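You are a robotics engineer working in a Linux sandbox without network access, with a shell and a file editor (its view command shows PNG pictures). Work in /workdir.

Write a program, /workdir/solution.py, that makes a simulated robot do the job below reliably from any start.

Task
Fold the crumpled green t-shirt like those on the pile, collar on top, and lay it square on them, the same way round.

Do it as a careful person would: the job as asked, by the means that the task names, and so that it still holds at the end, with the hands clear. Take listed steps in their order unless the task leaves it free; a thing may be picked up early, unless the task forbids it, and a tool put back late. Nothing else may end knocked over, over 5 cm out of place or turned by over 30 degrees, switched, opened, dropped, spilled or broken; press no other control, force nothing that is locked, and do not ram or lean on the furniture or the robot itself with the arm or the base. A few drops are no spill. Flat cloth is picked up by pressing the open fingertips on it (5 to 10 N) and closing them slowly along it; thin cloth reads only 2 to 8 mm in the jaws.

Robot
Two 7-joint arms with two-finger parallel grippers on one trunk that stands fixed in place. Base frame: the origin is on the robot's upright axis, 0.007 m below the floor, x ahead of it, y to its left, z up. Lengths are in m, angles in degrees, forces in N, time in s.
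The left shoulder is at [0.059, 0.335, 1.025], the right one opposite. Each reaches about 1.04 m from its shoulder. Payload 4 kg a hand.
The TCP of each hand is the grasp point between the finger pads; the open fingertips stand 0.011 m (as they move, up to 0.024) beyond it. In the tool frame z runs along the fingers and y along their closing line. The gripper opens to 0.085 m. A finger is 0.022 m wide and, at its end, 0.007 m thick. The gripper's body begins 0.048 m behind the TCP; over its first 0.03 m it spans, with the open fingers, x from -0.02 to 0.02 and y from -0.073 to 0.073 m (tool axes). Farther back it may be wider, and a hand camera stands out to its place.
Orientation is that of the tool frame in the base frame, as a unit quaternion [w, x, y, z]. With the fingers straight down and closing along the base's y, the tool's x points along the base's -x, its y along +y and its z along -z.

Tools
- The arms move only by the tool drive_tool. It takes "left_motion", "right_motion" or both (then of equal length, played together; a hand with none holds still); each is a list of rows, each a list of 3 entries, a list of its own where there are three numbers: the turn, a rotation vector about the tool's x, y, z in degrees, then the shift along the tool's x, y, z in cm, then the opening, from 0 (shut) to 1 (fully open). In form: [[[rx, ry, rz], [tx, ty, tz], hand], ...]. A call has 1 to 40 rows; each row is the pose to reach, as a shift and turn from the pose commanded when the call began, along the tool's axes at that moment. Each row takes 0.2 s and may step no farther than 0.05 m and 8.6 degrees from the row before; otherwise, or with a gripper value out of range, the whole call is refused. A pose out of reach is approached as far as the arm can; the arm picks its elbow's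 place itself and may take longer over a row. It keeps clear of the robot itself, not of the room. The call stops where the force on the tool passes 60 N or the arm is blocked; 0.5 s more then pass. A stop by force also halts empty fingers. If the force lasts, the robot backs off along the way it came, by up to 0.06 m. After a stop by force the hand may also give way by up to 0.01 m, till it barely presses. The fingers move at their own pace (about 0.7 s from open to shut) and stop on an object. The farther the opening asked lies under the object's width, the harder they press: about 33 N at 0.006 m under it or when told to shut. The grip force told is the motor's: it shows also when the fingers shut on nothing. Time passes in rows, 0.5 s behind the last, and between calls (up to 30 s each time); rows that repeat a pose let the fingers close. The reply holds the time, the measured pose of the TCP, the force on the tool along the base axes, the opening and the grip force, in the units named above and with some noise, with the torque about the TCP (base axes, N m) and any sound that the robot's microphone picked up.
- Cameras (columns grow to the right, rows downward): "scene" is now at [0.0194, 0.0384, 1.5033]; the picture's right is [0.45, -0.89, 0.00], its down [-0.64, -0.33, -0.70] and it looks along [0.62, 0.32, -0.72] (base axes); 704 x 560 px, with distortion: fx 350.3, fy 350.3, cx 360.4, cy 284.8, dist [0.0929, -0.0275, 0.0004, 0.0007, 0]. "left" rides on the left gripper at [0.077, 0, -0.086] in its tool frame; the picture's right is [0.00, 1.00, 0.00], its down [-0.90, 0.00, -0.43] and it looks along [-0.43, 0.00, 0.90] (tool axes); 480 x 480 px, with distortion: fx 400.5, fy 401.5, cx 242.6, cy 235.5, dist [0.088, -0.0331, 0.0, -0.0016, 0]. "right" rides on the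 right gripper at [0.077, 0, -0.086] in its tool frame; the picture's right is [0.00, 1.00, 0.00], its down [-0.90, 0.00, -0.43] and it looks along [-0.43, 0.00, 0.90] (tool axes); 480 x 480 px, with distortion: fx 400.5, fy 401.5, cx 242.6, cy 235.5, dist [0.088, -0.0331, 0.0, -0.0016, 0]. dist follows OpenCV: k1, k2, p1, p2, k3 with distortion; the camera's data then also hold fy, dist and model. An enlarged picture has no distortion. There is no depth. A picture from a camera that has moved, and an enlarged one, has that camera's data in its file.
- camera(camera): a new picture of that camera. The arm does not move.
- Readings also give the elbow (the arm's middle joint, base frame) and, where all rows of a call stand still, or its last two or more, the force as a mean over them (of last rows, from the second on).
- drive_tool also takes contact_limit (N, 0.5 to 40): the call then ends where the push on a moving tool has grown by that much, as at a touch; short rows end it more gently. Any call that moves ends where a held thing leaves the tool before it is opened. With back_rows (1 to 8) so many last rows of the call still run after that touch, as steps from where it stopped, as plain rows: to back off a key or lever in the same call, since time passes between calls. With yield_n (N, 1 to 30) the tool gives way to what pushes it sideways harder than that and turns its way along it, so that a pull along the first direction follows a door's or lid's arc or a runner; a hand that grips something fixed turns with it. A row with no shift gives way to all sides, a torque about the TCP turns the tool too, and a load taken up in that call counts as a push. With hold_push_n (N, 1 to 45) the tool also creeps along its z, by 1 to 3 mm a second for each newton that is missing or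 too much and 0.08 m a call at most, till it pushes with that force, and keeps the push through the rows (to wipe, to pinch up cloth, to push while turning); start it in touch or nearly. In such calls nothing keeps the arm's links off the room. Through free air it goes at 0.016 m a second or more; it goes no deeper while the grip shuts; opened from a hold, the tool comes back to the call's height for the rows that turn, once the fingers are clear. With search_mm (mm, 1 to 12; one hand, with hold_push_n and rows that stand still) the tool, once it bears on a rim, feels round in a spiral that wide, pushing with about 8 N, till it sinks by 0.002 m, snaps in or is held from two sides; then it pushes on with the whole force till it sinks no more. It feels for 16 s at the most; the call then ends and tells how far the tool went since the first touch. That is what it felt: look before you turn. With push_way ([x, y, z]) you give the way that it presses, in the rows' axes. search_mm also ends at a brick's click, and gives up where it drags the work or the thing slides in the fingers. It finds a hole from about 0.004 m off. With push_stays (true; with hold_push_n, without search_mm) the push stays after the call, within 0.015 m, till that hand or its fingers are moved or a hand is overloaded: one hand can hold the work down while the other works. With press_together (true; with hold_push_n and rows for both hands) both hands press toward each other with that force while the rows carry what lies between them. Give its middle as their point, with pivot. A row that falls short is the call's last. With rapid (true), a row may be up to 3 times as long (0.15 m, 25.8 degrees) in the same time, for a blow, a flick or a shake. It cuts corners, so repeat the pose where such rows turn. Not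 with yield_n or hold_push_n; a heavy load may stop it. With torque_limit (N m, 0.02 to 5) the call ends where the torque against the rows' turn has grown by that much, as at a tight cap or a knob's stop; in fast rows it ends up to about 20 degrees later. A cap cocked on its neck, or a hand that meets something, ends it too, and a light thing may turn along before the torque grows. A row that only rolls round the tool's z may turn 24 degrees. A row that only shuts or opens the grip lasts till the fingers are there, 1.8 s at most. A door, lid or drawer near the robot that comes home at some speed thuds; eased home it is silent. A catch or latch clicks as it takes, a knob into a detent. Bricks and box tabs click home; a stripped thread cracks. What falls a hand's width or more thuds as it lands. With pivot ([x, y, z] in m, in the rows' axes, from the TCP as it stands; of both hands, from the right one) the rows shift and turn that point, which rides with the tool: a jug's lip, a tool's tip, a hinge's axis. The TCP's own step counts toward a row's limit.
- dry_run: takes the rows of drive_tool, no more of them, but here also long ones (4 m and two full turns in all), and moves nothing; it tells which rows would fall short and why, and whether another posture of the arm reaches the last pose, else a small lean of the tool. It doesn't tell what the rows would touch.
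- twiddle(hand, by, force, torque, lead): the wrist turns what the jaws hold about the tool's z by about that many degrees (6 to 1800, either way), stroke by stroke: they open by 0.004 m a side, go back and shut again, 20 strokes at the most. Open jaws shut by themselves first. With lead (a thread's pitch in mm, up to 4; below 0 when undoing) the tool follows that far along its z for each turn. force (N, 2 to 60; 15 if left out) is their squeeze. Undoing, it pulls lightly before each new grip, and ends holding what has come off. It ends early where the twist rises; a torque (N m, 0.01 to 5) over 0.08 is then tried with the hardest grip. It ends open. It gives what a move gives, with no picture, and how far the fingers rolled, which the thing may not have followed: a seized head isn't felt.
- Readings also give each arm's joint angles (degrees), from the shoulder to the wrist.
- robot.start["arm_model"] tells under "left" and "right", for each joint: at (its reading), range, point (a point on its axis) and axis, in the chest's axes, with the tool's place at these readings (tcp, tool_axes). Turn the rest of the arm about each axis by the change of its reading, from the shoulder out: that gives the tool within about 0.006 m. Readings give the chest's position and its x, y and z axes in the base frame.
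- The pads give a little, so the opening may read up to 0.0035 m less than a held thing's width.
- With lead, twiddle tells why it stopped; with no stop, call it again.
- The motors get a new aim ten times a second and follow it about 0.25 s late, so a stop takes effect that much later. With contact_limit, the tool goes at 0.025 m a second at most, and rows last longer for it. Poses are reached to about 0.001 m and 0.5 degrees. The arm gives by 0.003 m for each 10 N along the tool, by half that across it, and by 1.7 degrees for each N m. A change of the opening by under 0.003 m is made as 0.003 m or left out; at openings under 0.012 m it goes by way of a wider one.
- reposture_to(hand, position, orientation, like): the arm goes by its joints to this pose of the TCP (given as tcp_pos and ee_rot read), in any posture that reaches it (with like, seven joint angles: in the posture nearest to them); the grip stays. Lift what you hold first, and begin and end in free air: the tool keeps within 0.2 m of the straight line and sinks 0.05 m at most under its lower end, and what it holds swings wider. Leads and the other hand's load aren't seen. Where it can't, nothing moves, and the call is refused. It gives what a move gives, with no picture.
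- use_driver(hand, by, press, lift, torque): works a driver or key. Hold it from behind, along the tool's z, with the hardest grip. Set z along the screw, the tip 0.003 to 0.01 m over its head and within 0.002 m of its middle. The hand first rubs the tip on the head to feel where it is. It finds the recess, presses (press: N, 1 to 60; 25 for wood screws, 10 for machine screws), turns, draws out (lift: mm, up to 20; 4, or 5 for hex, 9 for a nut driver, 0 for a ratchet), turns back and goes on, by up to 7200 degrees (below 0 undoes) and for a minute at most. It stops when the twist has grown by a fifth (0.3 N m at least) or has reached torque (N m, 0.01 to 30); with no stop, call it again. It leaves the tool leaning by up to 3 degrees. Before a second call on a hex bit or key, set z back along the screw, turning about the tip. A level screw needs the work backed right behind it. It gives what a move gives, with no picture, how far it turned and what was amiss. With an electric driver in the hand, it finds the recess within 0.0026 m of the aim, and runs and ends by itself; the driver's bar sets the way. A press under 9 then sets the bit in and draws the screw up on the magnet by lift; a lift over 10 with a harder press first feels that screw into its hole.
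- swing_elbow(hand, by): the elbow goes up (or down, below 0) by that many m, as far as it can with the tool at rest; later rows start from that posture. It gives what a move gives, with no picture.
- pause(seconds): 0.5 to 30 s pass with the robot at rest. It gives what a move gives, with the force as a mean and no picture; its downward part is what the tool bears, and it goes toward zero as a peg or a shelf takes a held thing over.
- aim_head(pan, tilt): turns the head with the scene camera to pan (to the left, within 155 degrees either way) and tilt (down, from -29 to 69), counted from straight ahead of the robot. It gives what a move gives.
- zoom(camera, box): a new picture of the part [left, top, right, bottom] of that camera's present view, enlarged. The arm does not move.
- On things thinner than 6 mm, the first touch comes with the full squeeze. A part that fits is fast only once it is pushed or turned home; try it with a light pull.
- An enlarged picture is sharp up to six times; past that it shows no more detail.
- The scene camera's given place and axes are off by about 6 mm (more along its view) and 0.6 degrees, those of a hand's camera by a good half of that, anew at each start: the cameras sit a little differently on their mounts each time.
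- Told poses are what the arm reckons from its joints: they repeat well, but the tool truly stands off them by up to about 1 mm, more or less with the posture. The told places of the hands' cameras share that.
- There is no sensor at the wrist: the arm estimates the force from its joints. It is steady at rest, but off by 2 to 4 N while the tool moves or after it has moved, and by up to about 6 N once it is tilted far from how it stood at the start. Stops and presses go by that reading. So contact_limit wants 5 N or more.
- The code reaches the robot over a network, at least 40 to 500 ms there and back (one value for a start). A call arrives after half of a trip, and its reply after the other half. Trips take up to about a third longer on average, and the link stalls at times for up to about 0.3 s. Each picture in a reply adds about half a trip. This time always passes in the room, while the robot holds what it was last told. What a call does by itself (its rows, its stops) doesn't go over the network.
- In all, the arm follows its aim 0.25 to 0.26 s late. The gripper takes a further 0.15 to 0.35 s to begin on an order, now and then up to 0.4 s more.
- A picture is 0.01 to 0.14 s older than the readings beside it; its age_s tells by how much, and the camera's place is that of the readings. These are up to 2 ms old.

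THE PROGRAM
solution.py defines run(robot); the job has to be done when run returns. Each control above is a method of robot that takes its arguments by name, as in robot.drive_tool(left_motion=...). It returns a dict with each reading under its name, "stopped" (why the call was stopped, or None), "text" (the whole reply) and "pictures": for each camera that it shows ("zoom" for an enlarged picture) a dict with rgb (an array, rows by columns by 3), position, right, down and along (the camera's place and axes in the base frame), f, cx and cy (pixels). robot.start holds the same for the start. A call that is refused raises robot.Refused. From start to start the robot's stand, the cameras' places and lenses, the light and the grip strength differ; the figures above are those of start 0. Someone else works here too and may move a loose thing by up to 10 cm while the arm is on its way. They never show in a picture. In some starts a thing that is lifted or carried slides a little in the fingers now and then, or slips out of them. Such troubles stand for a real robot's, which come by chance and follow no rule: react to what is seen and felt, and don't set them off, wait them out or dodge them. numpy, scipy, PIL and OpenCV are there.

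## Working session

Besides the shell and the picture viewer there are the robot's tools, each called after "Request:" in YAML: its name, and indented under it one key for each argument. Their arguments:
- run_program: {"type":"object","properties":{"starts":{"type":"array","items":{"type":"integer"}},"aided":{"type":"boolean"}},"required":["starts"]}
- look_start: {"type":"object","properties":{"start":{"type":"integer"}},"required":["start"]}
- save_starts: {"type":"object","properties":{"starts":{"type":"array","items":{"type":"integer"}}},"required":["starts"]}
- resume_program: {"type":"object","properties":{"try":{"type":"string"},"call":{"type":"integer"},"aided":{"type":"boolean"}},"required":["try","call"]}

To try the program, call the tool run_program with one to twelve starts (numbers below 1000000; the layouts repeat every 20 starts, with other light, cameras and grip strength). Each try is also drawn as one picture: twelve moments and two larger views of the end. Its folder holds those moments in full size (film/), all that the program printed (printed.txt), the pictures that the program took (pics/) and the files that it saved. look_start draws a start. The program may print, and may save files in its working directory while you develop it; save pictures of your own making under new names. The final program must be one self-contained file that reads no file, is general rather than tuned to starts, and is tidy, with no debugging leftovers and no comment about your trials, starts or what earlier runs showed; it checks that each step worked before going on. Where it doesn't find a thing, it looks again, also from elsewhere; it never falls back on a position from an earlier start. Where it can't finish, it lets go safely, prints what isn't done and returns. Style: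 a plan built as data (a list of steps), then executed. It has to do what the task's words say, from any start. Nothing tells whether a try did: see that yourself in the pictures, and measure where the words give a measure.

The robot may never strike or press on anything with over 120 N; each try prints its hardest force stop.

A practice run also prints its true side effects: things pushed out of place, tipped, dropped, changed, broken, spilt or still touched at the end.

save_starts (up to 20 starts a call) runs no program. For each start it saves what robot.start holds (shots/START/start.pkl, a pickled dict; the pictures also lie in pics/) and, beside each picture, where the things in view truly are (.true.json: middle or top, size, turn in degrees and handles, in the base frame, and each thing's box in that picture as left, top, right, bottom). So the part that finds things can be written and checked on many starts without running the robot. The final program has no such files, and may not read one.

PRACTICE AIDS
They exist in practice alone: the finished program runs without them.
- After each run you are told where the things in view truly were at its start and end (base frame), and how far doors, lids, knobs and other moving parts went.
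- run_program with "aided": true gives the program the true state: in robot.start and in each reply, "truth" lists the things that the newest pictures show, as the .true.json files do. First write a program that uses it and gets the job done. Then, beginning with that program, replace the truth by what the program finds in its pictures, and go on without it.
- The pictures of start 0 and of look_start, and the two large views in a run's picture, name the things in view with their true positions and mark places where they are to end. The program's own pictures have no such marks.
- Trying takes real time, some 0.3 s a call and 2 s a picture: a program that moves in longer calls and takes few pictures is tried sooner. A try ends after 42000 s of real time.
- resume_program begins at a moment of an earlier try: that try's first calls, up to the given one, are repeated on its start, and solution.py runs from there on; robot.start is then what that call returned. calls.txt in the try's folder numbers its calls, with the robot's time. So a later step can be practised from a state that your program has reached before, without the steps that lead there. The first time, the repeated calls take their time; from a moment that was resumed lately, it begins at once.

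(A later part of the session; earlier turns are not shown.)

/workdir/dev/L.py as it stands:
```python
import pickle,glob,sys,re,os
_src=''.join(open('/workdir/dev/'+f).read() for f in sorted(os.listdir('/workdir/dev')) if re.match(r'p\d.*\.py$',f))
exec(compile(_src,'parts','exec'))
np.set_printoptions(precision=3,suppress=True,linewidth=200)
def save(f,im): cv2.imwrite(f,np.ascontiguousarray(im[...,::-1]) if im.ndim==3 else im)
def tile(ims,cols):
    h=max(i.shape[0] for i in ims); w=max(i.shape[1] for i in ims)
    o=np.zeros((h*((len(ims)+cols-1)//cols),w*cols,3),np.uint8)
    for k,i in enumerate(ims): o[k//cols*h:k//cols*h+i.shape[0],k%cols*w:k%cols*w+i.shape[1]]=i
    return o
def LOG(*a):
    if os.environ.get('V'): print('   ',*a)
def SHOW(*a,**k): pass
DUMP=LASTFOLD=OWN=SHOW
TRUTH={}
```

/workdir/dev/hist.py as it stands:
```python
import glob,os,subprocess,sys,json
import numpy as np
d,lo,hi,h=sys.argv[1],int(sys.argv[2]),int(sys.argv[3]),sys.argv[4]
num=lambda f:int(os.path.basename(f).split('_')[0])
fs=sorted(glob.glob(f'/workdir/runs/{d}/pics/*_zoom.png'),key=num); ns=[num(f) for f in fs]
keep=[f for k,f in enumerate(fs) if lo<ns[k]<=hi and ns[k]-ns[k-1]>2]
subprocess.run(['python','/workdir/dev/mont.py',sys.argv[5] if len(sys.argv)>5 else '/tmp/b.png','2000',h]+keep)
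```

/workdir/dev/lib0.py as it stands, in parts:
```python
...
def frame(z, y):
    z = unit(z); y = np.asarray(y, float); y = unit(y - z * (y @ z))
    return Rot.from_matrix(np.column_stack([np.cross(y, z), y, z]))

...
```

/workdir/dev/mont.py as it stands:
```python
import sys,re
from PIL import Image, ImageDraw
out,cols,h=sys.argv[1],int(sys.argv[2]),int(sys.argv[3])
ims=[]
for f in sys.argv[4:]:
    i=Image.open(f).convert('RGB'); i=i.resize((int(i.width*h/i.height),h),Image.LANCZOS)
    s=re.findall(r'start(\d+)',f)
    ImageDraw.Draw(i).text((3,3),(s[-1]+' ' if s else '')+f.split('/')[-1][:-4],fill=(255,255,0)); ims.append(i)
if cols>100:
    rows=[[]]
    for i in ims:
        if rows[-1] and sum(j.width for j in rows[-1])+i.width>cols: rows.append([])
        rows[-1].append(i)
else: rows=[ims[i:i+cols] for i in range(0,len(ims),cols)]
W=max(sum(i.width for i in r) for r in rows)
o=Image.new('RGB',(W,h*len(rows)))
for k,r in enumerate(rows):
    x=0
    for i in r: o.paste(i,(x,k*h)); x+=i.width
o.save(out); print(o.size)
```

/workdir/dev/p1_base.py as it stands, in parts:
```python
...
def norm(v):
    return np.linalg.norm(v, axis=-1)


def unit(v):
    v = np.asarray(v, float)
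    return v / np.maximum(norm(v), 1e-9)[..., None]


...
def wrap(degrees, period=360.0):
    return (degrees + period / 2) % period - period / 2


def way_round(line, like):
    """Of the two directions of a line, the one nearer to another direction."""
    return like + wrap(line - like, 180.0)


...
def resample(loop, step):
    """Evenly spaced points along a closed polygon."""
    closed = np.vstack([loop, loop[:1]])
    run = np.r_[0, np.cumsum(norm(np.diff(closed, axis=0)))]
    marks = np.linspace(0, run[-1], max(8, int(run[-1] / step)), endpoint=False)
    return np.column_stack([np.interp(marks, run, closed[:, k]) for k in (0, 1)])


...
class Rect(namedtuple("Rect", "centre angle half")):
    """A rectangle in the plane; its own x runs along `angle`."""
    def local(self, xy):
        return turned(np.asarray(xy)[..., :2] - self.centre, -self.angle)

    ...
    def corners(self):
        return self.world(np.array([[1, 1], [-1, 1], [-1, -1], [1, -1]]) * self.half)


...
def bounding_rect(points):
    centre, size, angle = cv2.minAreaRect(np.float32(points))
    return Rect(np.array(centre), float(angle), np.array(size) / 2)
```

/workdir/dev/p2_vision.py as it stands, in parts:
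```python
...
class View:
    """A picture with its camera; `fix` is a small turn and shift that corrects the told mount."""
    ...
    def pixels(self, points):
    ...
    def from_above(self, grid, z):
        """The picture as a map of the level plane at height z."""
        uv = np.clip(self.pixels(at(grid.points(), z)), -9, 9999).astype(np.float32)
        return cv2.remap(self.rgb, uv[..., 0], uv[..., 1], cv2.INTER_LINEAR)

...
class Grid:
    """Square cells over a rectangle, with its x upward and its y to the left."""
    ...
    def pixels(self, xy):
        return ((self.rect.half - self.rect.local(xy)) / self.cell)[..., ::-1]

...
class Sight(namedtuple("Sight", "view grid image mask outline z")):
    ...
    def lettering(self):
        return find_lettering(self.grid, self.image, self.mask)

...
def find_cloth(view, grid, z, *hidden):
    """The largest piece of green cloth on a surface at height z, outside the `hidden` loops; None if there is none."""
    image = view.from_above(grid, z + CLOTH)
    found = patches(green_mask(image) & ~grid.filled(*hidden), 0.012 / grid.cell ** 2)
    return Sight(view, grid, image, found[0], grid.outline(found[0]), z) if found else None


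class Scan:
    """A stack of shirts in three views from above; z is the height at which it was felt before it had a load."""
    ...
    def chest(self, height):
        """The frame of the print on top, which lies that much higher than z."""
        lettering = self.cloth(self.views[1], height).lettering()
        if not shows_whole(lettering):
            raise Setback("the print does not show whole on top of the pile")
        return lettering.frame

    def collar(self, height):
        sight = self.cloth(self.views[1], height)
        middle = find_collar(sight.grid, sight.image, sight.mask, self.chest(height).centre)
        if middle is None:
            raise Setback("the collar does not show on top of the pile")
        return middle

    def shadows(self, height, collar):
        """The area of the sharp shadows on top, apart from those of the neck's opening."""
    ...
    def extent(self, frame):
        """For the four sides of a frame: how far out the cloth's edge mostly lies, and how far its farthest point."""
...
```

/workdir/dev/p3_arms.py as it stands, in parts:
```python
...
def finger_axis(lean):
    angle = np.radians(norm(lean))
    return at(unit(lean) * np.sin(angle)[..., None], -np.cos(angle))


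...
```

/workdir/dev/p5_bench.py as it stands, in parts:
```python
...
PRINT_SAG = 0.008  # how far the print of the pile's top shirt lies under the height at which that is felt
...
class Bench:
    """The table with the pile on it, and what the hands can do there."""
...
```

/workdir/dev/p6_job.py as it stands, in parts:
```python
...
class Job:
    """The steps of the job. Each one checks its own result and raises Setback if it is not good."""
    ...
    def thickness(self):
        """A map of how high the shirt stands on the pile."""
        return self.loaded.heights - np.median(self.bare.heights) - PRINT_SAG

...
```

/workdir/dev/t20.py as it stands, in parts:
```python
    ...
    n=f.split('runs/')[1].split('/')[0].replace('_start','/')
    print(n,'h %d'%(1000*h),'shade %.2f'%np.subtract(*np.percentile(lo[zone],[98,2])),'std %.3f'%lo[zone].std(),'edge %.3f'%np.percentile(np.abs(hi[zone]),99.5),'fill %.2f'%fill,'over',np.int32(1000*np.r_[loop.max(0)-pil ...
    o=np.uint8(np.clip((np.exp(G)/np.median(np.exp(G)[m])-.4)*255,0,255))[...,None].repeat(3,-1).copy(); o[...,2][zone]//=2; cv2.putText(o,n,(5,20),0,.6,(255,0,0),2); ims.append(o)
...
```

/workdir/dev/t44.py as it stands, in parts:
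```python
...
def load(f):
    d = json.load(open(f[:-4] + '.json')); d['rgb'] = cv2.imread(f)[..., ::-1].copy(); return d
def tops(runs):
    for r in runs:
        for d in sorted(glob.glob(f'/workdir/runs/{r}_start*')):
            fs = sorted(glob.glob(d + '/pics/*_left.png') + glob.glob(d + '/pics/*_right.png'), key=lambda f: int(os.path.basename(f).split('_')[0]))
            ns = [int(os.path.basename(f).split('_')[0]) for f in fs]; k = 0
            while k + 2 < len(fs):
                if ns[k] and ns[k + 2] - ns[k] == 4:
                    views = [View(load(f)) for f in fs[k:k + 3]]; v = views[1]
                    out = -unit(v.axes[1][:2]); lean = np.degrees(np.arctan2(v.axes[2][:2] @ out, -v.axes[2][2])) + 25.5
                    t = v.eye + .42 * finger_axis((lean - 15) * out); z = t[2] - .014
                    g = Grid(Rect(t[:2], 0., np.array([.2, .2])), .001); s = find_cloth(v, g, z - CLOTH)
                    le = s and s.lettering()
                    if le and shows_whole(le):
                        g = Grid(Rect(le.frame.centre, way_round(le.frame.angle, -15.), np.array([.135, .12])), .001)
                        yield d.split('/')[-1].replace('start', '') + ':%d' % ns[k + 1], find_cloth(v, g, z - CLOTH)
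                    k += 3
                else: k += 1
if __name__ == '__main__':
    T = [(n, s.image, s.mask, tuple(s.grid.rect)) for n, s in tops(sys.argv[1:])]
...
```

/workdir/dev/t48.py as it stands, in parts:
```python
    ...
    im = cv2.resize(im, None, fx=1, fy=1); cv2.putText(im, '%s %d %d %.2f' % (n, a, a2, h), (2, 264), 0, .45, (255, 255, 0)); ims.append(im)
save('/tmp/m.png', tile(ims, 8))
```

View /tmp/b.png

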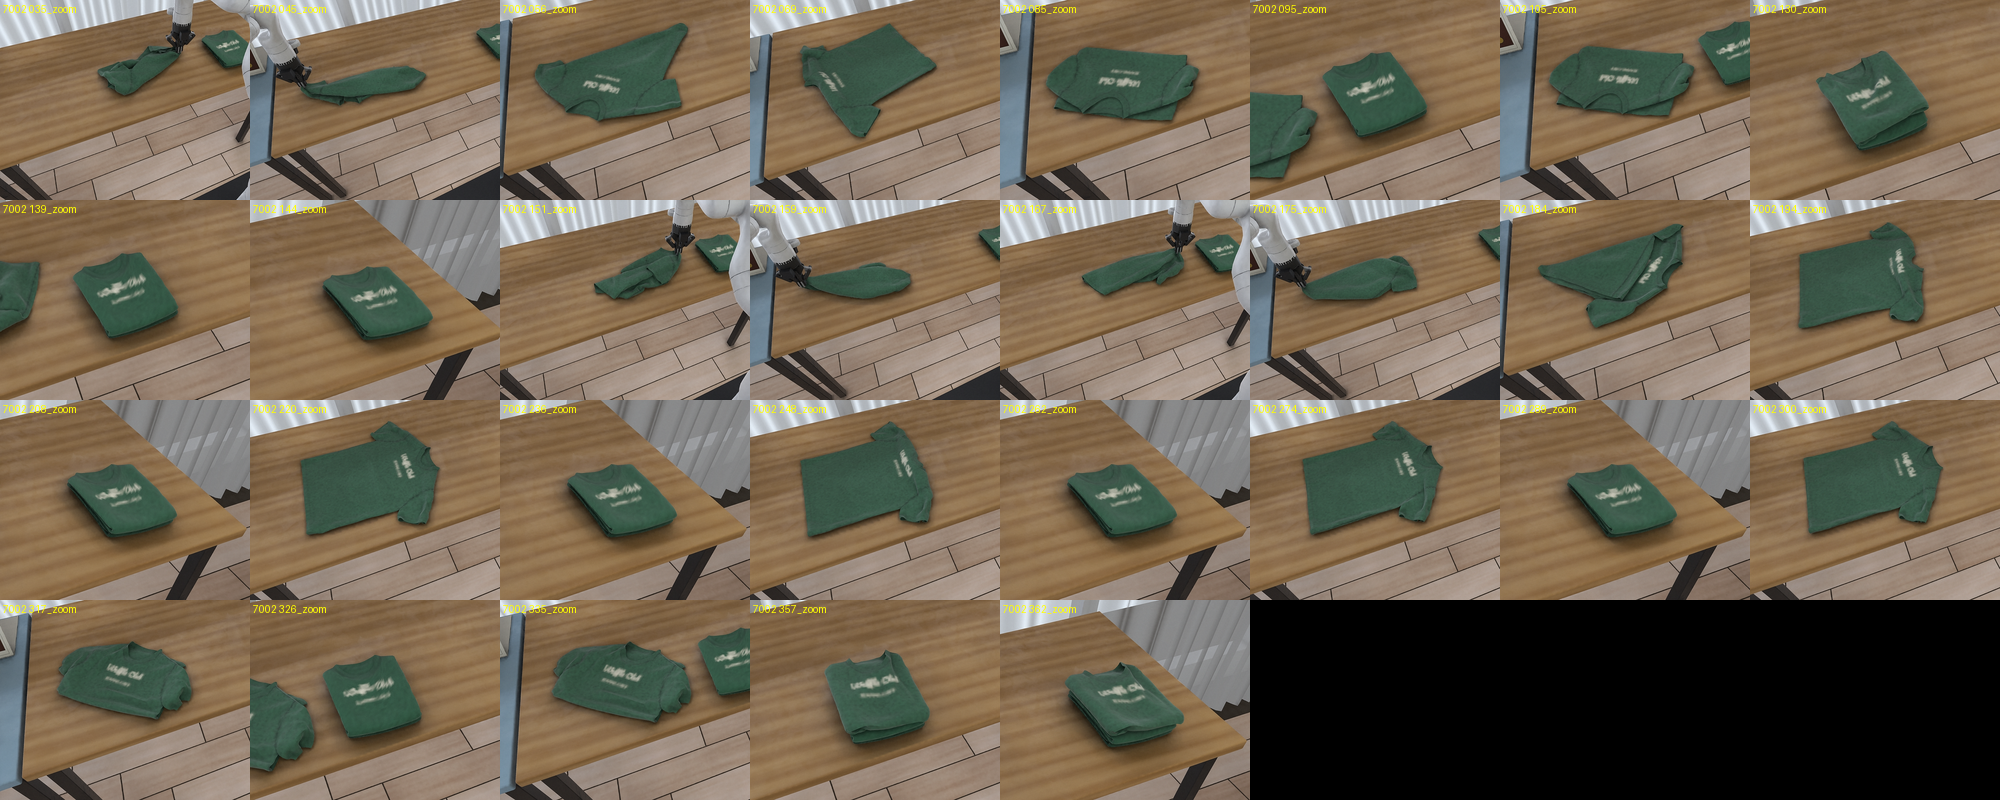

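```bash
cd /workdir/dev; cat > t50.py <<'E'
from t44 import *
import L
L.FINAL = SHOW
def scans(d):
    fs = sorted(glob.glob(d + '/pics/*_left.png') + glob.glob(d + '/pics/*_right.png'), key=lambda f: int(os.path.basename(f).split('_')[0]))
    ns = [int(os.path.basename(f).split('_')[0]) for f in fs]; k = 0
    while k + 2 < len(fs):
        if ns[k] and ns[k + 2] - ns[k] == 4:
            views = [View(load(f)) for f in fs[k:k + 3]]; v = views[1]
            out = -unit(v.axes[1][:2]); lean = 5 * round((np.degrees(np.arctan2(v.axes[2][:2] @ out, -v.axes[2][2])) + 25.5) / 5)
            yield ns[k + 1], views, v.eye + .42 * finger_axis((lean - 15) * out); k += 3
        else: k += 1
if __name__ == '__main__':
    out = []
    for d in sorted(sum((glob.glob(f'/workdir/runs/{r}_start*') for r in sys.argv[1:]), [])):
        groups = []
        for n, views, t in scans(d):
            if groups and norm(groups[-1][-1][2] - t) < .002 and n - groups[-1][-1][0] < 40: groups[-1].append((n, views, t))
            else: groups.append([(n, views, t)])
        for G in groups:
            if len(G) < 2: print('lone', d, G[0][0]); continue
            n, views, t = G[0]; z = t[2] - .03
            s = find_cloth(views[1], Grid(Rect(t[:2], 0., np.array([.17, .17])), .001), z - .012); le = s.lettering(); a = way_round(le.frame.angle, 20.)
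            r = bounding_rect(s.outline); a = a + wrap(r.angle - a, 90.) / 2
            st = Rect(t[:2], a, np.array([.111, .092]))
            out.append((d.split('/')[-1].replace('start', '') + ':%d' % G[-1][0], G is groups[-1], st, Scan(views, st, z), Scan(G[-1][1], st, z)))
    pickle.dump([(a, b, tuple(c), *[([v.picture for v in s.views], s.z, np.float32(s.heights)) for s in (d, e)]) for a, b, c, d, e in out], open('/tmp/scans.pkl', 'wb'))
E
cat > t51.py <<'E'
from L import *
import L
L.FINAL = SHOW
def folds():
    for name, last, st, *S in pickle.load(open('/tmp/scans.pkl', 'rb')):
        J = Job.__new__(Job); J.bench = Bench.__new__(Bench); J.inspections = 0; J.bench.top_shirt = Rect(*st)
        for a, (pics, z, h) in zip(('bare', 'loaded'), S):
            L.relief = lambda *k: np.float64(h); setattr(J, a, Scan([View(p) for p in pics], Rect(*st), z))
        yield name, last, J
if __name__ == '__main__':
    ims = []
    for name, last, J in folds():
        th = J.thickness(); h = np.median(th); pile = J.bench.top_shirt._replace(centre=J.bare.chest(-PRINT_SAG).centre)
        g = Grid(pile._replace(half=pile.half + .04), .001); im = J.loaded.views[1].from_above(g, J.loaded.z + h - .004)
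        for p in resample(pile._replace(half=pile.half + .004).corners(), .006): cv2.circle(im, tuple(int(v) for v in g.pixels(p)), 0, (255, 255, 255))
        try:
            ch, co = J.loaded.chest(h), J.loaded.collar(h); (_, bare), (e, t) = J.bare.extent(pile), J.loaded.extent(pile); I = lambda v: np.int32(np.round(1000 * v))
            print(name, 'KEPT' if last else 'redo', 'stick', I(t - e), 'over', I(t - np.tile(pile.half + .004, 2)), 'chest', I(pile.local(ch.centre)), 'ang %.0f' % wrap(ch.angle - pile.angle, 180.), 'collar', I(pile.local(co) - [0, (e[1] - e[3]) / 2]), 'th', I(h), I(th.max()), 'sh', round(1e6 * J.loaded.shadows(h, co)))
        except Setback as x: print(name, x)
        cv2.putText(im, name + (' KEPT' if last else ' redo'), (2, 14), 0, .5, (255, 255, 0)); ims.append(im)
    save('/tmp/m.png', tile(ims, 7))
E
time python t50.py 023 025; python t51.py
```

```text
lone /workdir/runs/023_start6100 163
lone /workdir/runs/023_start6100 177
lone /workdir/runs/023_start6101 96
lone /workdir/runs/023_start6101 116
lone /workdir/runs/023_start6101 131
lone /workdir/runs/023_start6102 131
lone /workdir/runs/023_start6102 244
lone /workdir/runs/023_start6102 262
lone /workdir/runs/023_start6102 282
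lone /workdir/runs/023_start6103 95
lone /workdir/runs/023_start6103 119
lone /workdir/runs/023_start6104 113
lone /workdir/runs/023_start6105 113
lone /workdir/runs/023_start6105 133
lone /workdir/runs/023_start6106 256
lone /workdir/runs/023_start6106 274
lone /workdir/runs/023_start6107 107
lone /workdir/runs/023_start6107 128
lone /workdir/runs/023_start6108 207
lone /workdir/runs/023_start6108 226
lone /workdir/runs/023_start6109 118
lone /workdir/runs/023_start6109 156
lone /workdir/runs/023_start6115 124
lone /workdir/runs/023_start6115 144
lone /workdir/runs/023_start6119 283
lone /workdir/runs/023_start6119 301
lone /workdir/runs/025_start7002 331
lone /workdir/runs/025_start7010 128
lone /workdir/runs/025_start7011 96
lone /workdir/runs/025_start7011 116
lone /workdir/runs/025_start7012 125
lone /workdir/runs/025_start7012 143
lone /workdir/runs/025_start7012 258
lone /workdir/runs/025_start7012 277
lone /workdir/runs/025_start7012 290
lone /workdir/runs/025_start7013 135
lone /workdir/runs/025_start7013 214
lone /workdir/runs/025_start7013 233
lone /workdir/runs/025_start7013 317
lone /workdir/runs/025_start7015 183
lone /workdir/runs/025_start7015 202
lone /workdir/runs/025_start7015 216
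lone /workdir/runs/025_start7015 296
lone /workdir/runs/025_start7015 314
lone /workdir/runs/025_start7017 130
lone /workdir/runs/025_start7018 95
lone /workdir/runs/025_start7018 116
lone /workdir/runs/025_start7019 171
025_7016:134 redo stick [5 4 2 1] over [ 7 -3 -5  6] chest [-8 -1] ang 10 collar [85 14] th 24 32 sh 0
025_7016:328 KEPT stick [7 2 2 2] over [ 0 -2 -4  5] chest [-12  -3] ang 4 collar [79 -3] th 22 32 sh 108
real	0m4.089s
user	0m3.581s
sys	0m0.187s
```

View /tmp/m.png

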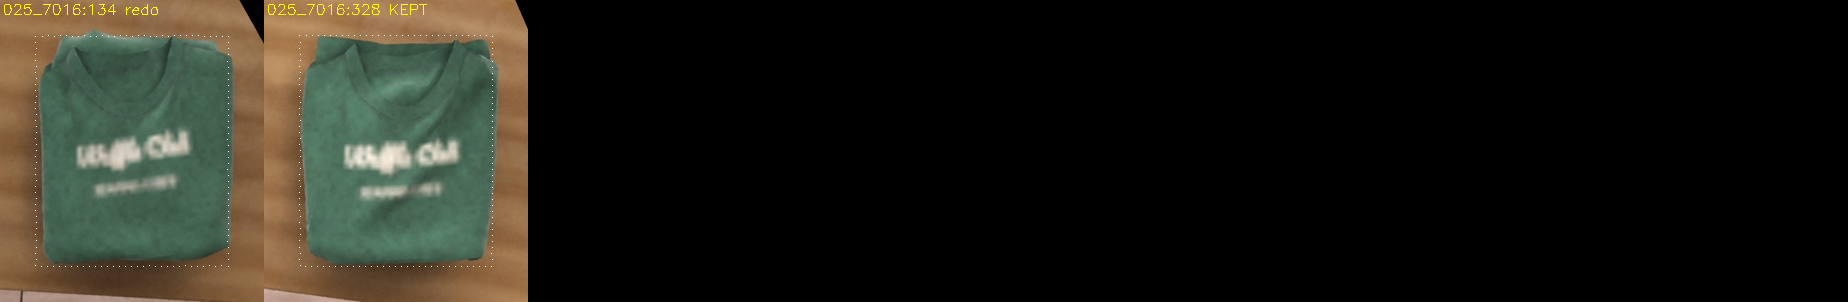

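```bash
cd /workdir/dev; sed -i 's/if ns\[k\] and ns\[k + 2\] - ns\[k\] == 4:/if ns[k] and ns[k + 2] - ns[k] <= 7:/; s/ - t) < .002/ - t) < .02/' t50.py; time python t50.py 023 025; python t51.py
```

```text
023_6100:177 KEPT stick [8 6 2 1] over [ 1 -4 -1  2] chest [ 2 -2] ang 2 collar [97  2] th 20 28 sh 0
023_6101:131 KEPT stick [11  2  4  9] over [ 4 -6  8  8] chest [-5  0] ang 6 collar [88 13] th 22 32 sh 0
023_6102:157 redo stick [13  8 11  4] over [11 14 -1  1] chest [-1  7] ang 16 collar [90 21] th 20 32 sh 70
023_6102:282 KEPT stick [8 2 4 4] over [-5 -3  5  0] chest [-13   6] ang -2 collar [80 -2] th 18 28 sh 733
023_6103:119 KEPT stick [11  1  1  1] over [  9  -1 -12   4] chest [11  0] ang -4 collar [102 -10] th 20 30 sh 14
023_6104:134 KEPT stick [8 4 2 2] over [-1  1 -1  5] chest [-10  -5] ang -1 collar [85 -7] th 22 32 sh 0
023_6105:133 KEPT stick [10  0  5  5] over [-2 -4  9  1] chest [-6 -2] ang -4 collar [ 85 -20] th 22 32 sh 2
023_6106:274 KEPT stick [13  5  1  0] over [ 7  1 -7  4] chest [2 1] ang 3 collar [99 10] th 22 34 sh 0
023_6107:128 KEPT stick [11  5  1  4] over [ 6 -4 -8  5] chest [5 0] ang -2 collar [98  0] th 22 32 sh 0
023_6108:133 redo stick [9 5 2 1] over [-1  1 -5 18] chest [-3 -1] ang -1 collar [86  7] th 22 32 sh 124
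023_6108:239 KEPT stick [7 1 2 3] over [-2 -5 -6  6] chest [-9 -4] ang 1 collar [ 84 -10] th 20 28 sh 0
023_6109:156 KEPT stick [11  3  5  7] over [10 -5 -8  8] chest [10 -3] ang -5 collar [103  -9] th 22 30 sh 0
023_6115:144 KEPT stick [9 5 6 3] over [3 0 4 8] chest [ 2 -5] ang -4 collar [93 -1] th 20 28 sh 98
023_6119:301 KEPT stick [12  5  3  0] over [ 9 -2 -3  2] chest [9 3] ang 2 collar [106  16] th 22 34 sh 0
025_7002:124 redo stick [13  8  3  1] over [ 10   4 -10   2] chest [3 5] ang 11 collar [96 21] th 20 28 sh 0
025_7002:353 KEPT stick [11  1  3  1] over [12 -4 -3  1] chest [10 -6] ang -9 collar [101 -19] th 22 32 sh 87
025_7010:145 KEPT stick [10  1  3  7] over [2 1 4 2] chest [1 6] ang -1 collar [96 -1] th 22 30 sh 0
025_7011:116 KEPT stick [11  3  3  3] over [ 5 -7  4  3] chest [ 3 -1] ang -2 collar [94  1] th 22 28 sh 0
025_7012:143 redo stick [5 1 7 8] over [-3 -3  4 16] chest [-12 -11] ang 4 collar [77 -3] th 22 32 sh 193
025_7012:290 KEPT stick [7 0 4 8] over [-3 -3  0  0] chest [-10  -1] ang -1 collar [79 -7] th 24 34 sh 31
025_7013:135 redo stick [ 6  6 13  8] over [ 3 22  8 10] chest [-8 33] ang 7 collar [87 36] th 16 28 sh 87
025_7013:233 redo stick [14  6  7  3] over [10 -2 -2  0] chest [1 2] ang 12 collar [92 16] th 20 30 sh 44
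025_7013:338 KEPT stick [6 2 3 1] over [11 -8 -7  3] chest [21 -5] ang -3 collar [116  -5] th 22 30 sh 3
025_7014:128 KEPT stick [9 4 5 3] over [11 -6  0  4] chest [15  3] ang 3 collar [110  16] th 22 30 sh 0
025_7015:216 redo stick [14  1  3  1] over [8 1 1 2] chest [ 2 -1] ang 12 collar [93 15] th 18 30 sh 0
025_7015:314 KEPT stick [11  3  2  1] over [ 0 -1 -2 11] chest [-2  1] ang -3 collar [93 10] th 20 28 sh 0
025_7016:134 redo stick [5 4 2 1] over [ 7 -3 -5  6] chest [-8 -1] ang 10 collar [85 14] th 24 32 sh 0
025_7016:328 KEPT stick [7 2 2 2] over [ 0 -2 -4  5] chest [-12  -3] ang 4 collar [79 -3] th 22 32 sh 108
025_7017:130 KEPT stick [7 3 5 2] over [-2  5  6  5] chest [-8  2] ang 2 collar [85 10] th 22 34 sh 0
025_7018:116 KEPT stick [5 2 2 4] over [ 4 -3 -7 11] chest [-10   0] ang 5 collar [81 11] th 16 28 sh 0
025_7019:171 KEPT stick [12  6  1  1] over [12  0 -7  6] chest [11  8] ang 5 collar [106  20] th 18 28 sh 0
real	0m27.455s
user	0m26.829s
sys	0m0.688s
```

View /tmp/m.png

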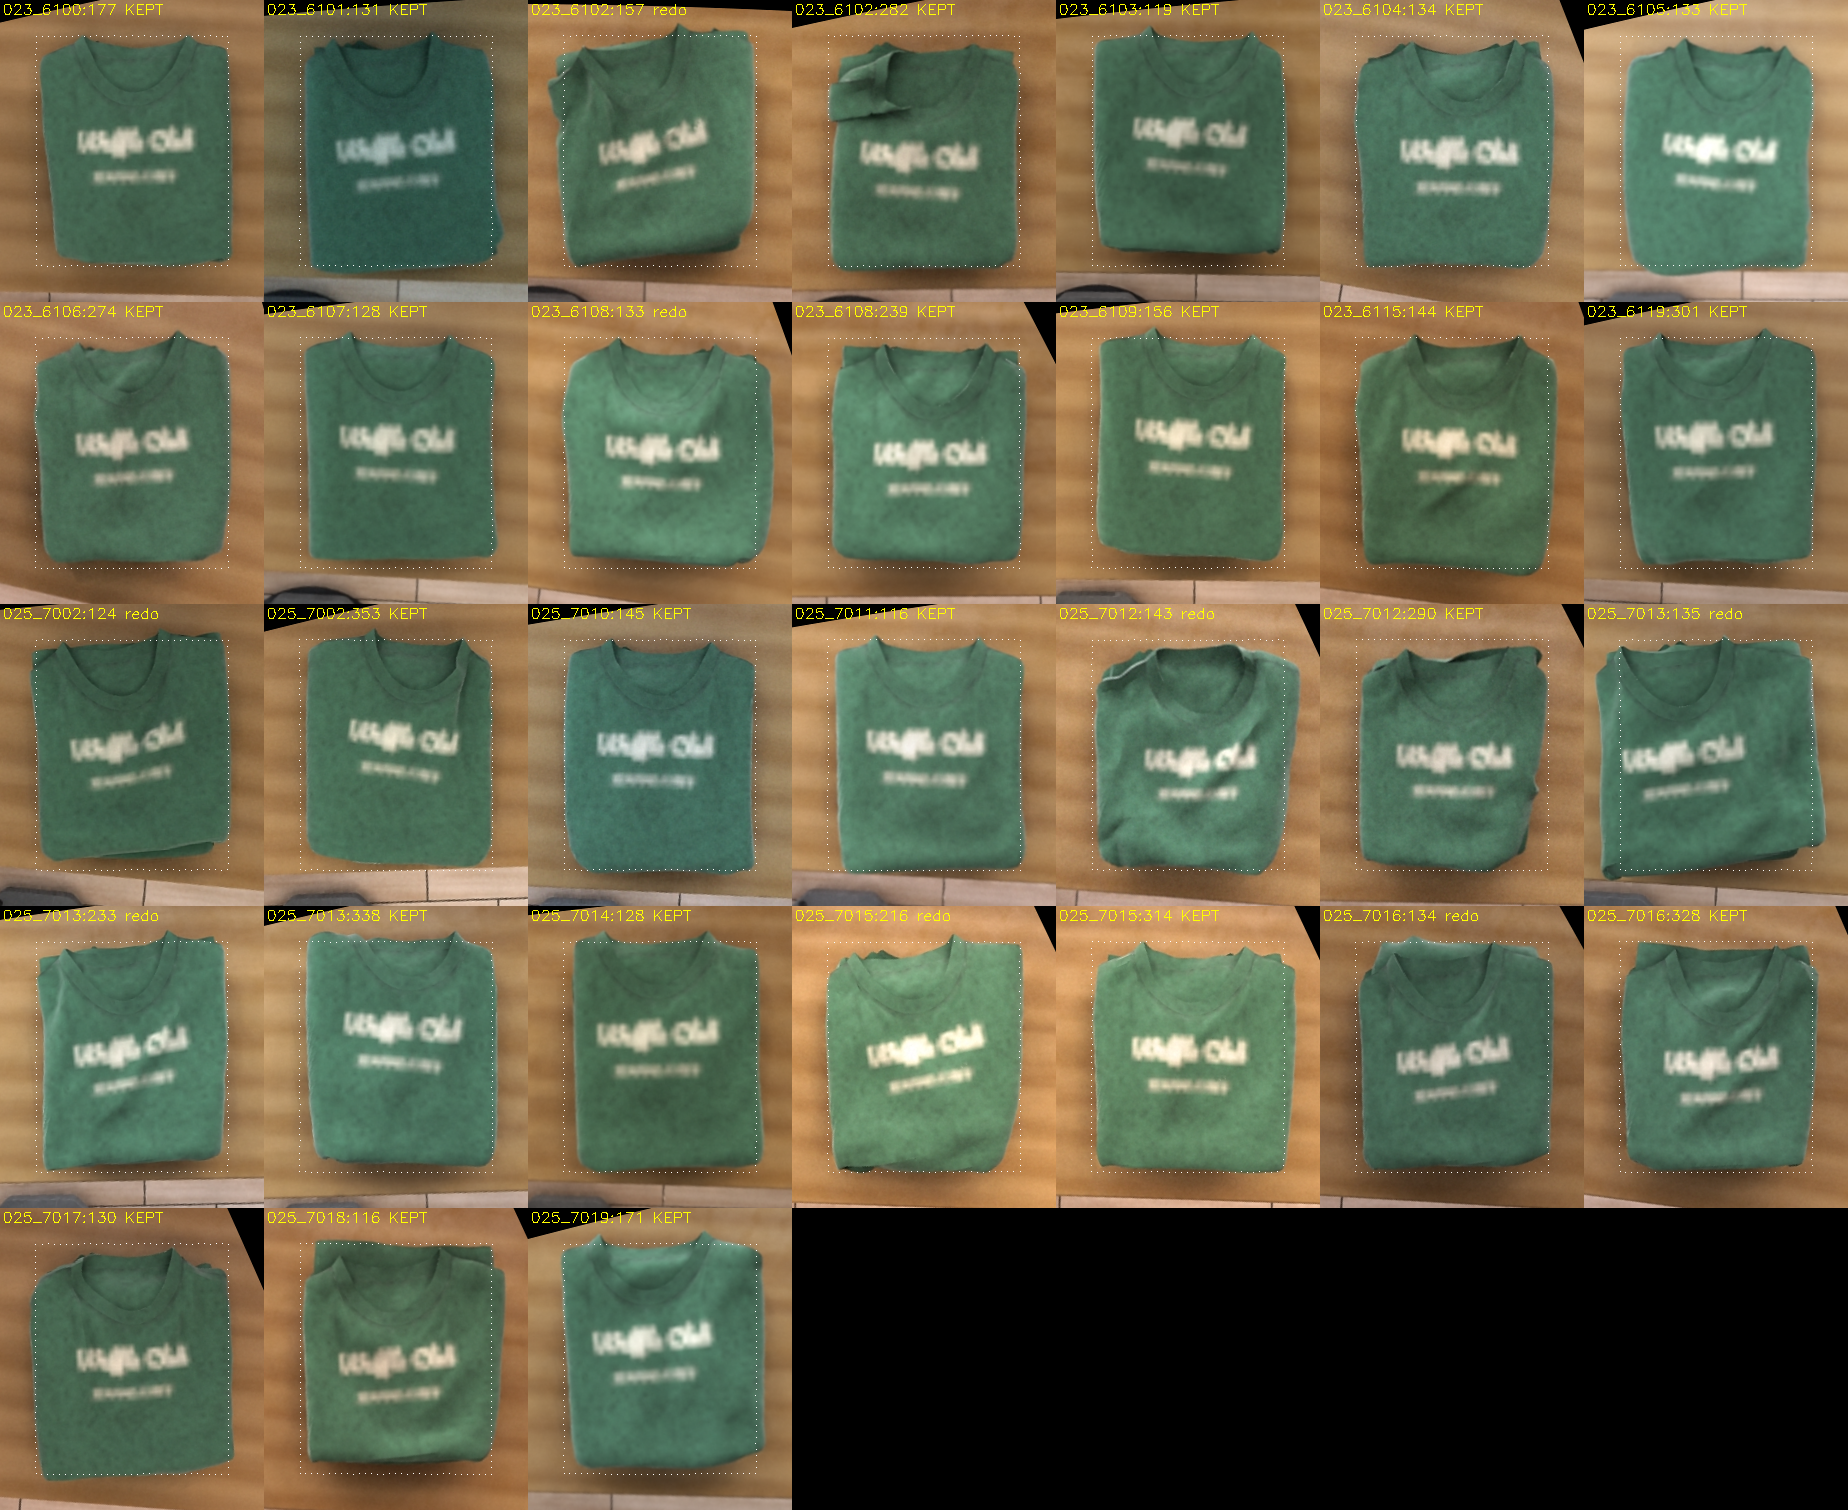

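```bash
cd /workdir/dev; python - <<'E'
import glob
for f in sorted(glob.glob('/workdir/runs/0[12]*/log.txt')):
    if int(f.split('/')[-2][:3])<17: continue
    s=[];k=None
    for l in open(f):
        w=l.split()
        if not w: continue
        if w[0]=='hold': k=w[1]
        elif w[0]=='plan' and w[1]!='time':
            s.append(k or '.'); k=None
        elif w[0][0]=='#' and 'drive_tool' in l: k=None
        elif w[0]=='SETBACK': s.append('SB('+' '.join(w[2:5])+')')
        elif l.startswith('STEP fold its'): s.append('HALF')
    if 'side' in s or 'hem' in s: print(f.split('/')[-2],' '.join(s))
E
for s in 7016 7015 7012 7013; do python hist.py 025_start$s 26 600 160 /tmp/h$s.png; done; python - <<'E'
from PIL import Image
I=[Image.open(f'/tmp/h{s}.png') for s in (7016,7015,7012,7013)]
o=Image.new('RGB',(2000,sum(i.height for i in I))); y=0
for i in I: o.paste(i,(0,y)); y+=i.height
o.save('/tmp/b.png')
E
```

```text
017_start2000 . side side side hem . . top HALF .
017_start2003 . . . side side side side .
017_start2007 . . side HALF . SB(fingers get too) side HALF . SB(fold across the) top HALF .
017_start2008 . . . side side HALF .
017_start2009 . . side HALF .
017_start2016 . side HALF .
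017_start2019 . side top HALF . SB(shirt does not) . side HALF . SB(fold across the)
017_start47 . side HALF .
018_start107 . . . side HALF . SB(pile cannot be)
018_start3001 . side HALF . SB(fold across the) . side
018_start3002 . side HALF .
018_start3003 . side side top HALF .
018_start3005 . side HALF .
019_start3000 . . side top HALF .
019_start3008 . side HALF . SB(fold across the) top . top HALF .
019_start3010 . side HALF . SB(redo) . top HALF . SB(chest does not) top HALF .
019_start3014 . . side side HALF . SB(fold across the) top . . top side HALF .
019_start3015 . . side HALF . SB(fold across the) top HALF .
019_start3016 . side HALF . SB(fold across the) top HALF .
019_start3019 . . . side HALF . SB(fold across the) top top HALF . SB(shirt does not) . top hem HALF .
022_start5000 . top hem top HALF .
022_start5001 . side top HALF .
022_start5003 . side HALF top SB(fingers get too) side HALF top SB(shirt does not) . side SB(arms would be) side SB(arms would be) side HALF top SB(fold across the) top HALF .
022_start5007 . side HALF top SB(fold across the) top HALF . SB(shirt does not) . side top HALF .
022_start5008 . hem hem top HALF .
022_start5016 . side HALF top
022_start5019 . side top HALF .
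(2000, 640)
(2000, 480)
(2000, 480)
(2000, 640)
```

View /tmp/b.png

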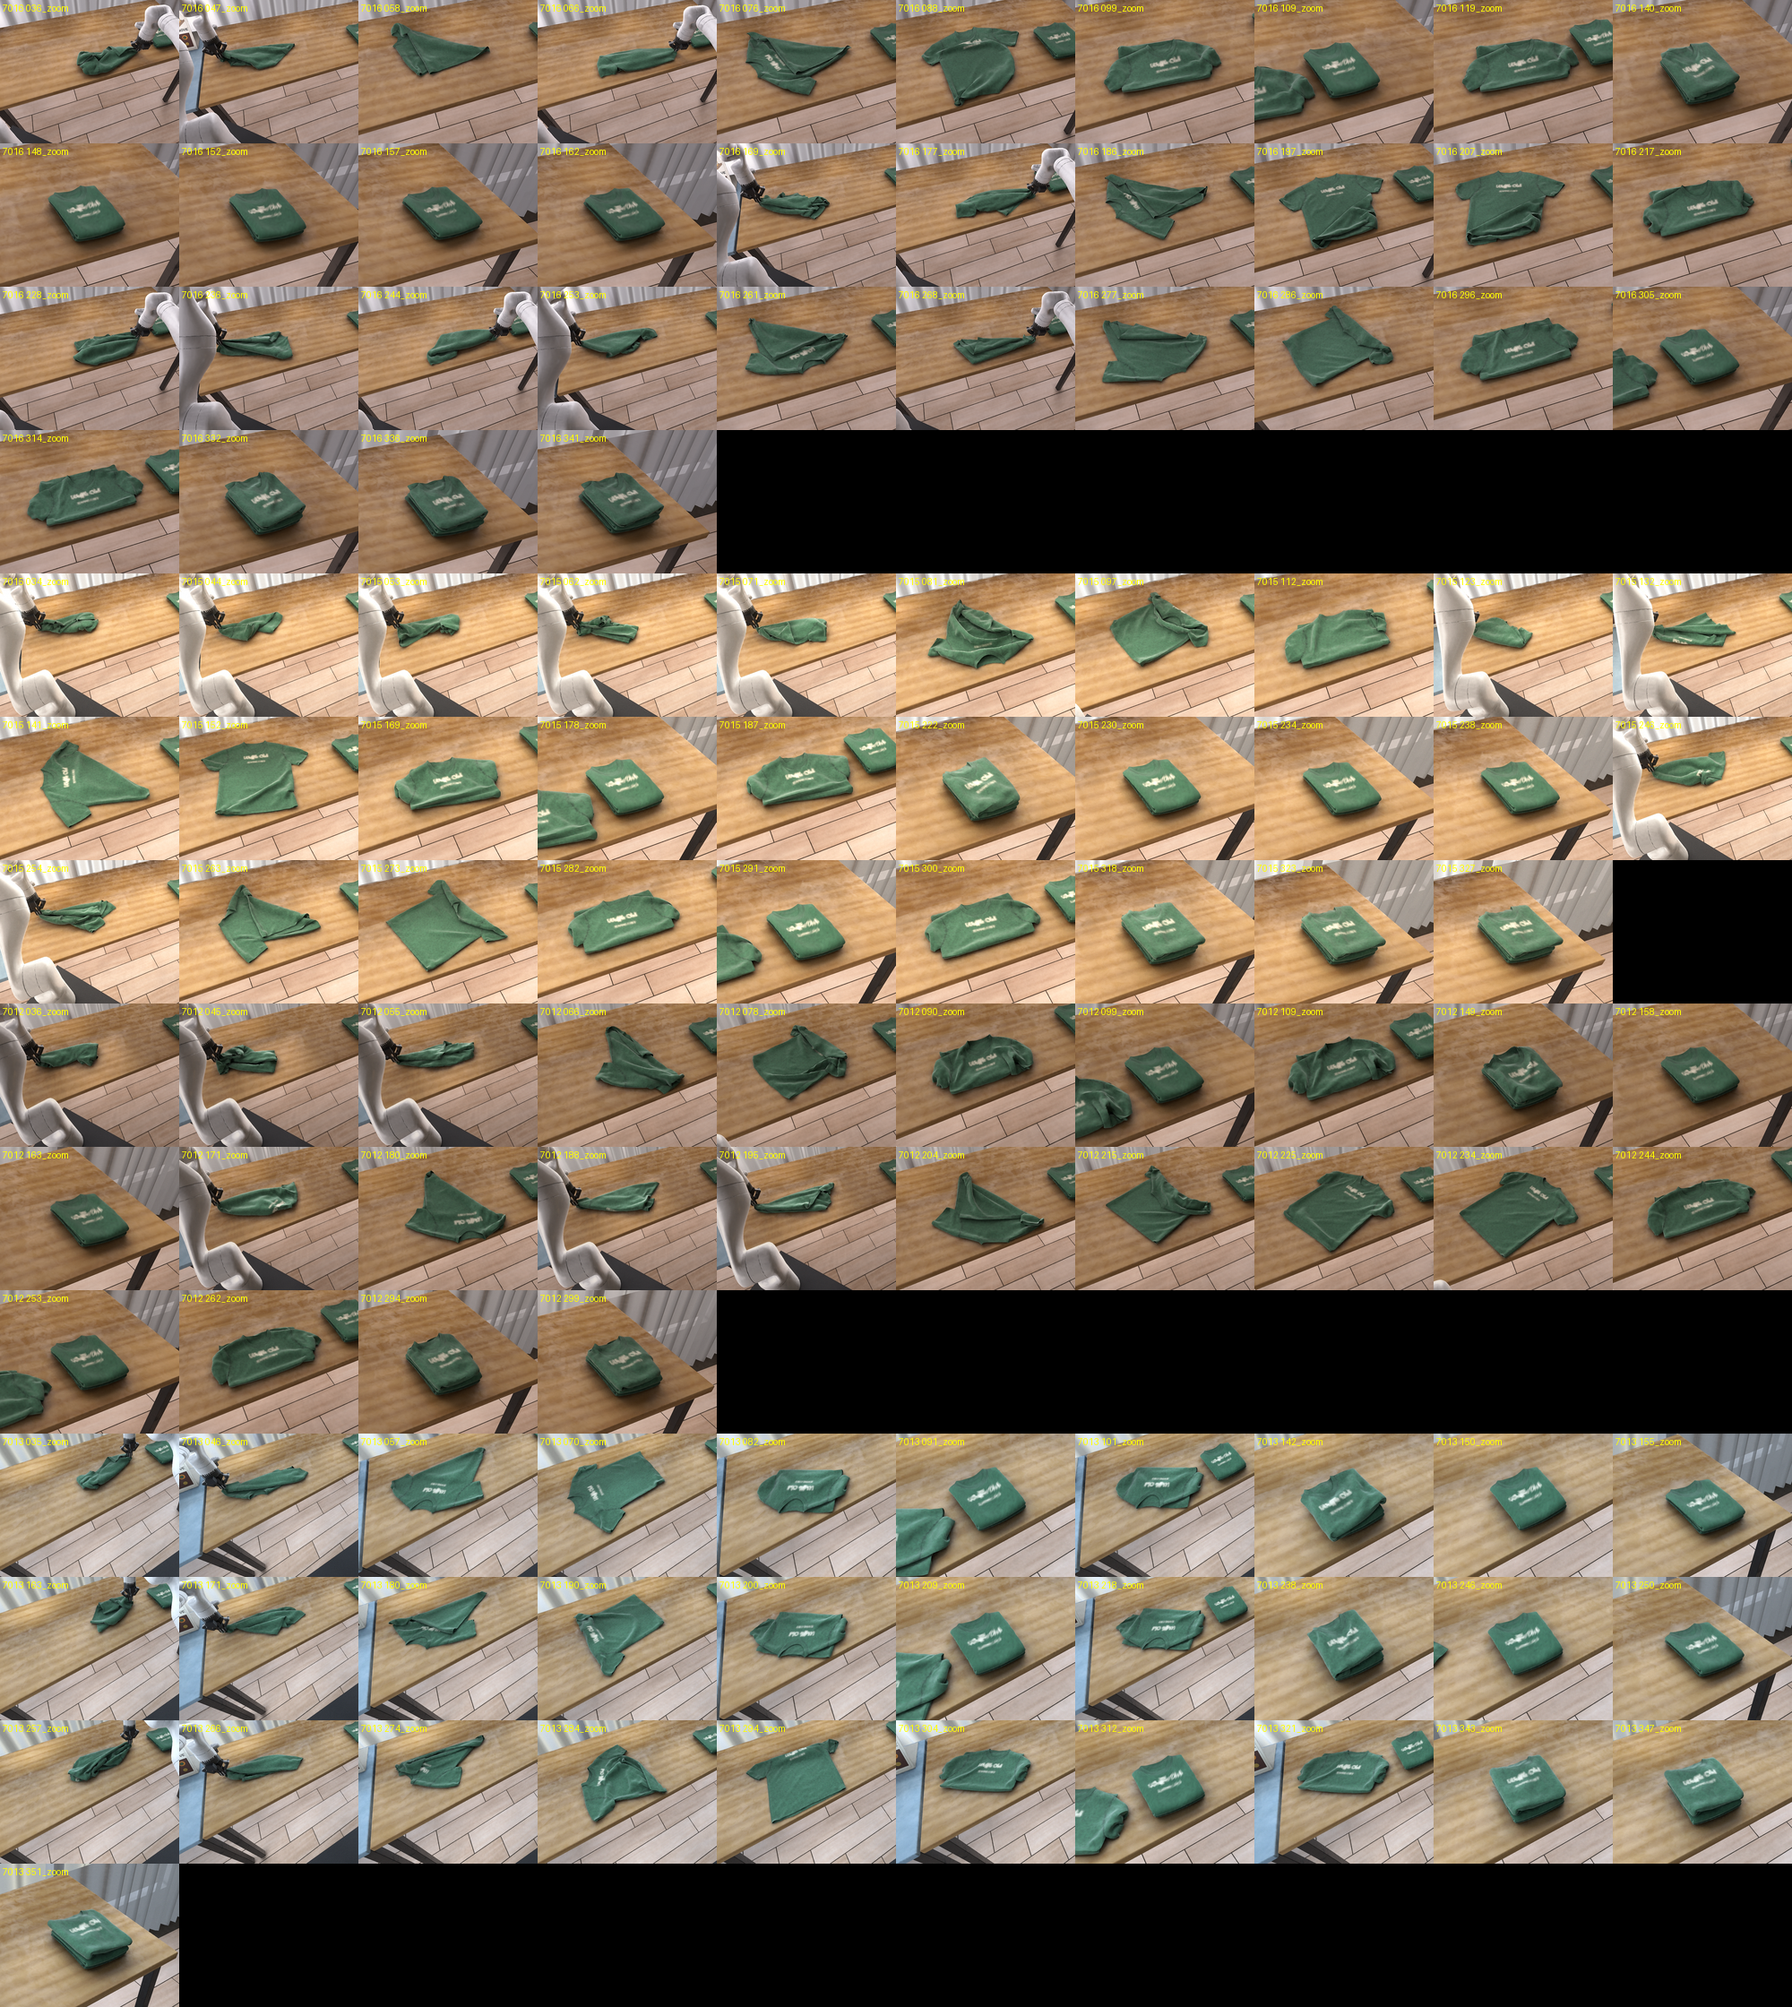

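```bash
cd /workdir; md5sum solution.py dev/old/final_b.py; wc -l solution.py dev/p[0-9]*.py; cat dev/final.sh; cat dev/b.sh; cat dev/ft.sh
```

```text
fb4e6de894a8a8fdb55b20989d7198c8  solution.py
fb4e6de894a8a8fdb55b20989d7198c8  dev/old/final_b.py
  1971 solution.py
   124 dev/p1_base.py
   348 dev/p2_vision.py
    91 dev/p2b_shirt.py
   266 dev/p3_arms.py
   217 dev/p4_cell.py
   396 dev/p5_bench.py
   556 dev/p6_job.py
  3969 total
cd /workdir/dev; cat p[0-9]*.py | grep -v '# dbg' > ../solution.py
cd /workdir/dev; cat p[0-9]*.py dbg.py "$@" > ../solution.py
export OMP_NUM_THREADS=1
FS=${FS:-"1 3"}
for F in $FS; do FLIP=$F python fake.py "$@" > /tmp/ft$F.txt & done; wait
for F in $FS; do grep -v "^The shirt lies\|clock" /tmp/ft$F.txt | cut -c1-60 | tr '\n' ' '; echo; for n in "$@"; do echo -n "$n: "; cat /tmp/fake${F}_start$n/log.txt | awk '$1=="hold"{printf "<%s ",$2}$1=="SETBACK"{printf "SB "}$1=="at"{printf "@%s | ",$2}$1=="plan"&&$2=="time"{printf "t%.0f ",$3;next}$1=="plan"{printf "#%s c%s sk%d g%s T%d ",$2,$4,$6,$NF,$(NF-2)}$1=="last"{l=sprintf("LF c%s g%s sw%s T%s s%s",$4,$6,$8,$10,$12)}$1=="STEP"&&$2=="have"&&$3=="it"{printf "%s %s ",l,p}$1=="pile"{p=$NF}$1=="push"{printf "push %.0f %s short %.3f ",$2,$3,$NF}' | cut -c1-300; echo; done | grep .; done
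```

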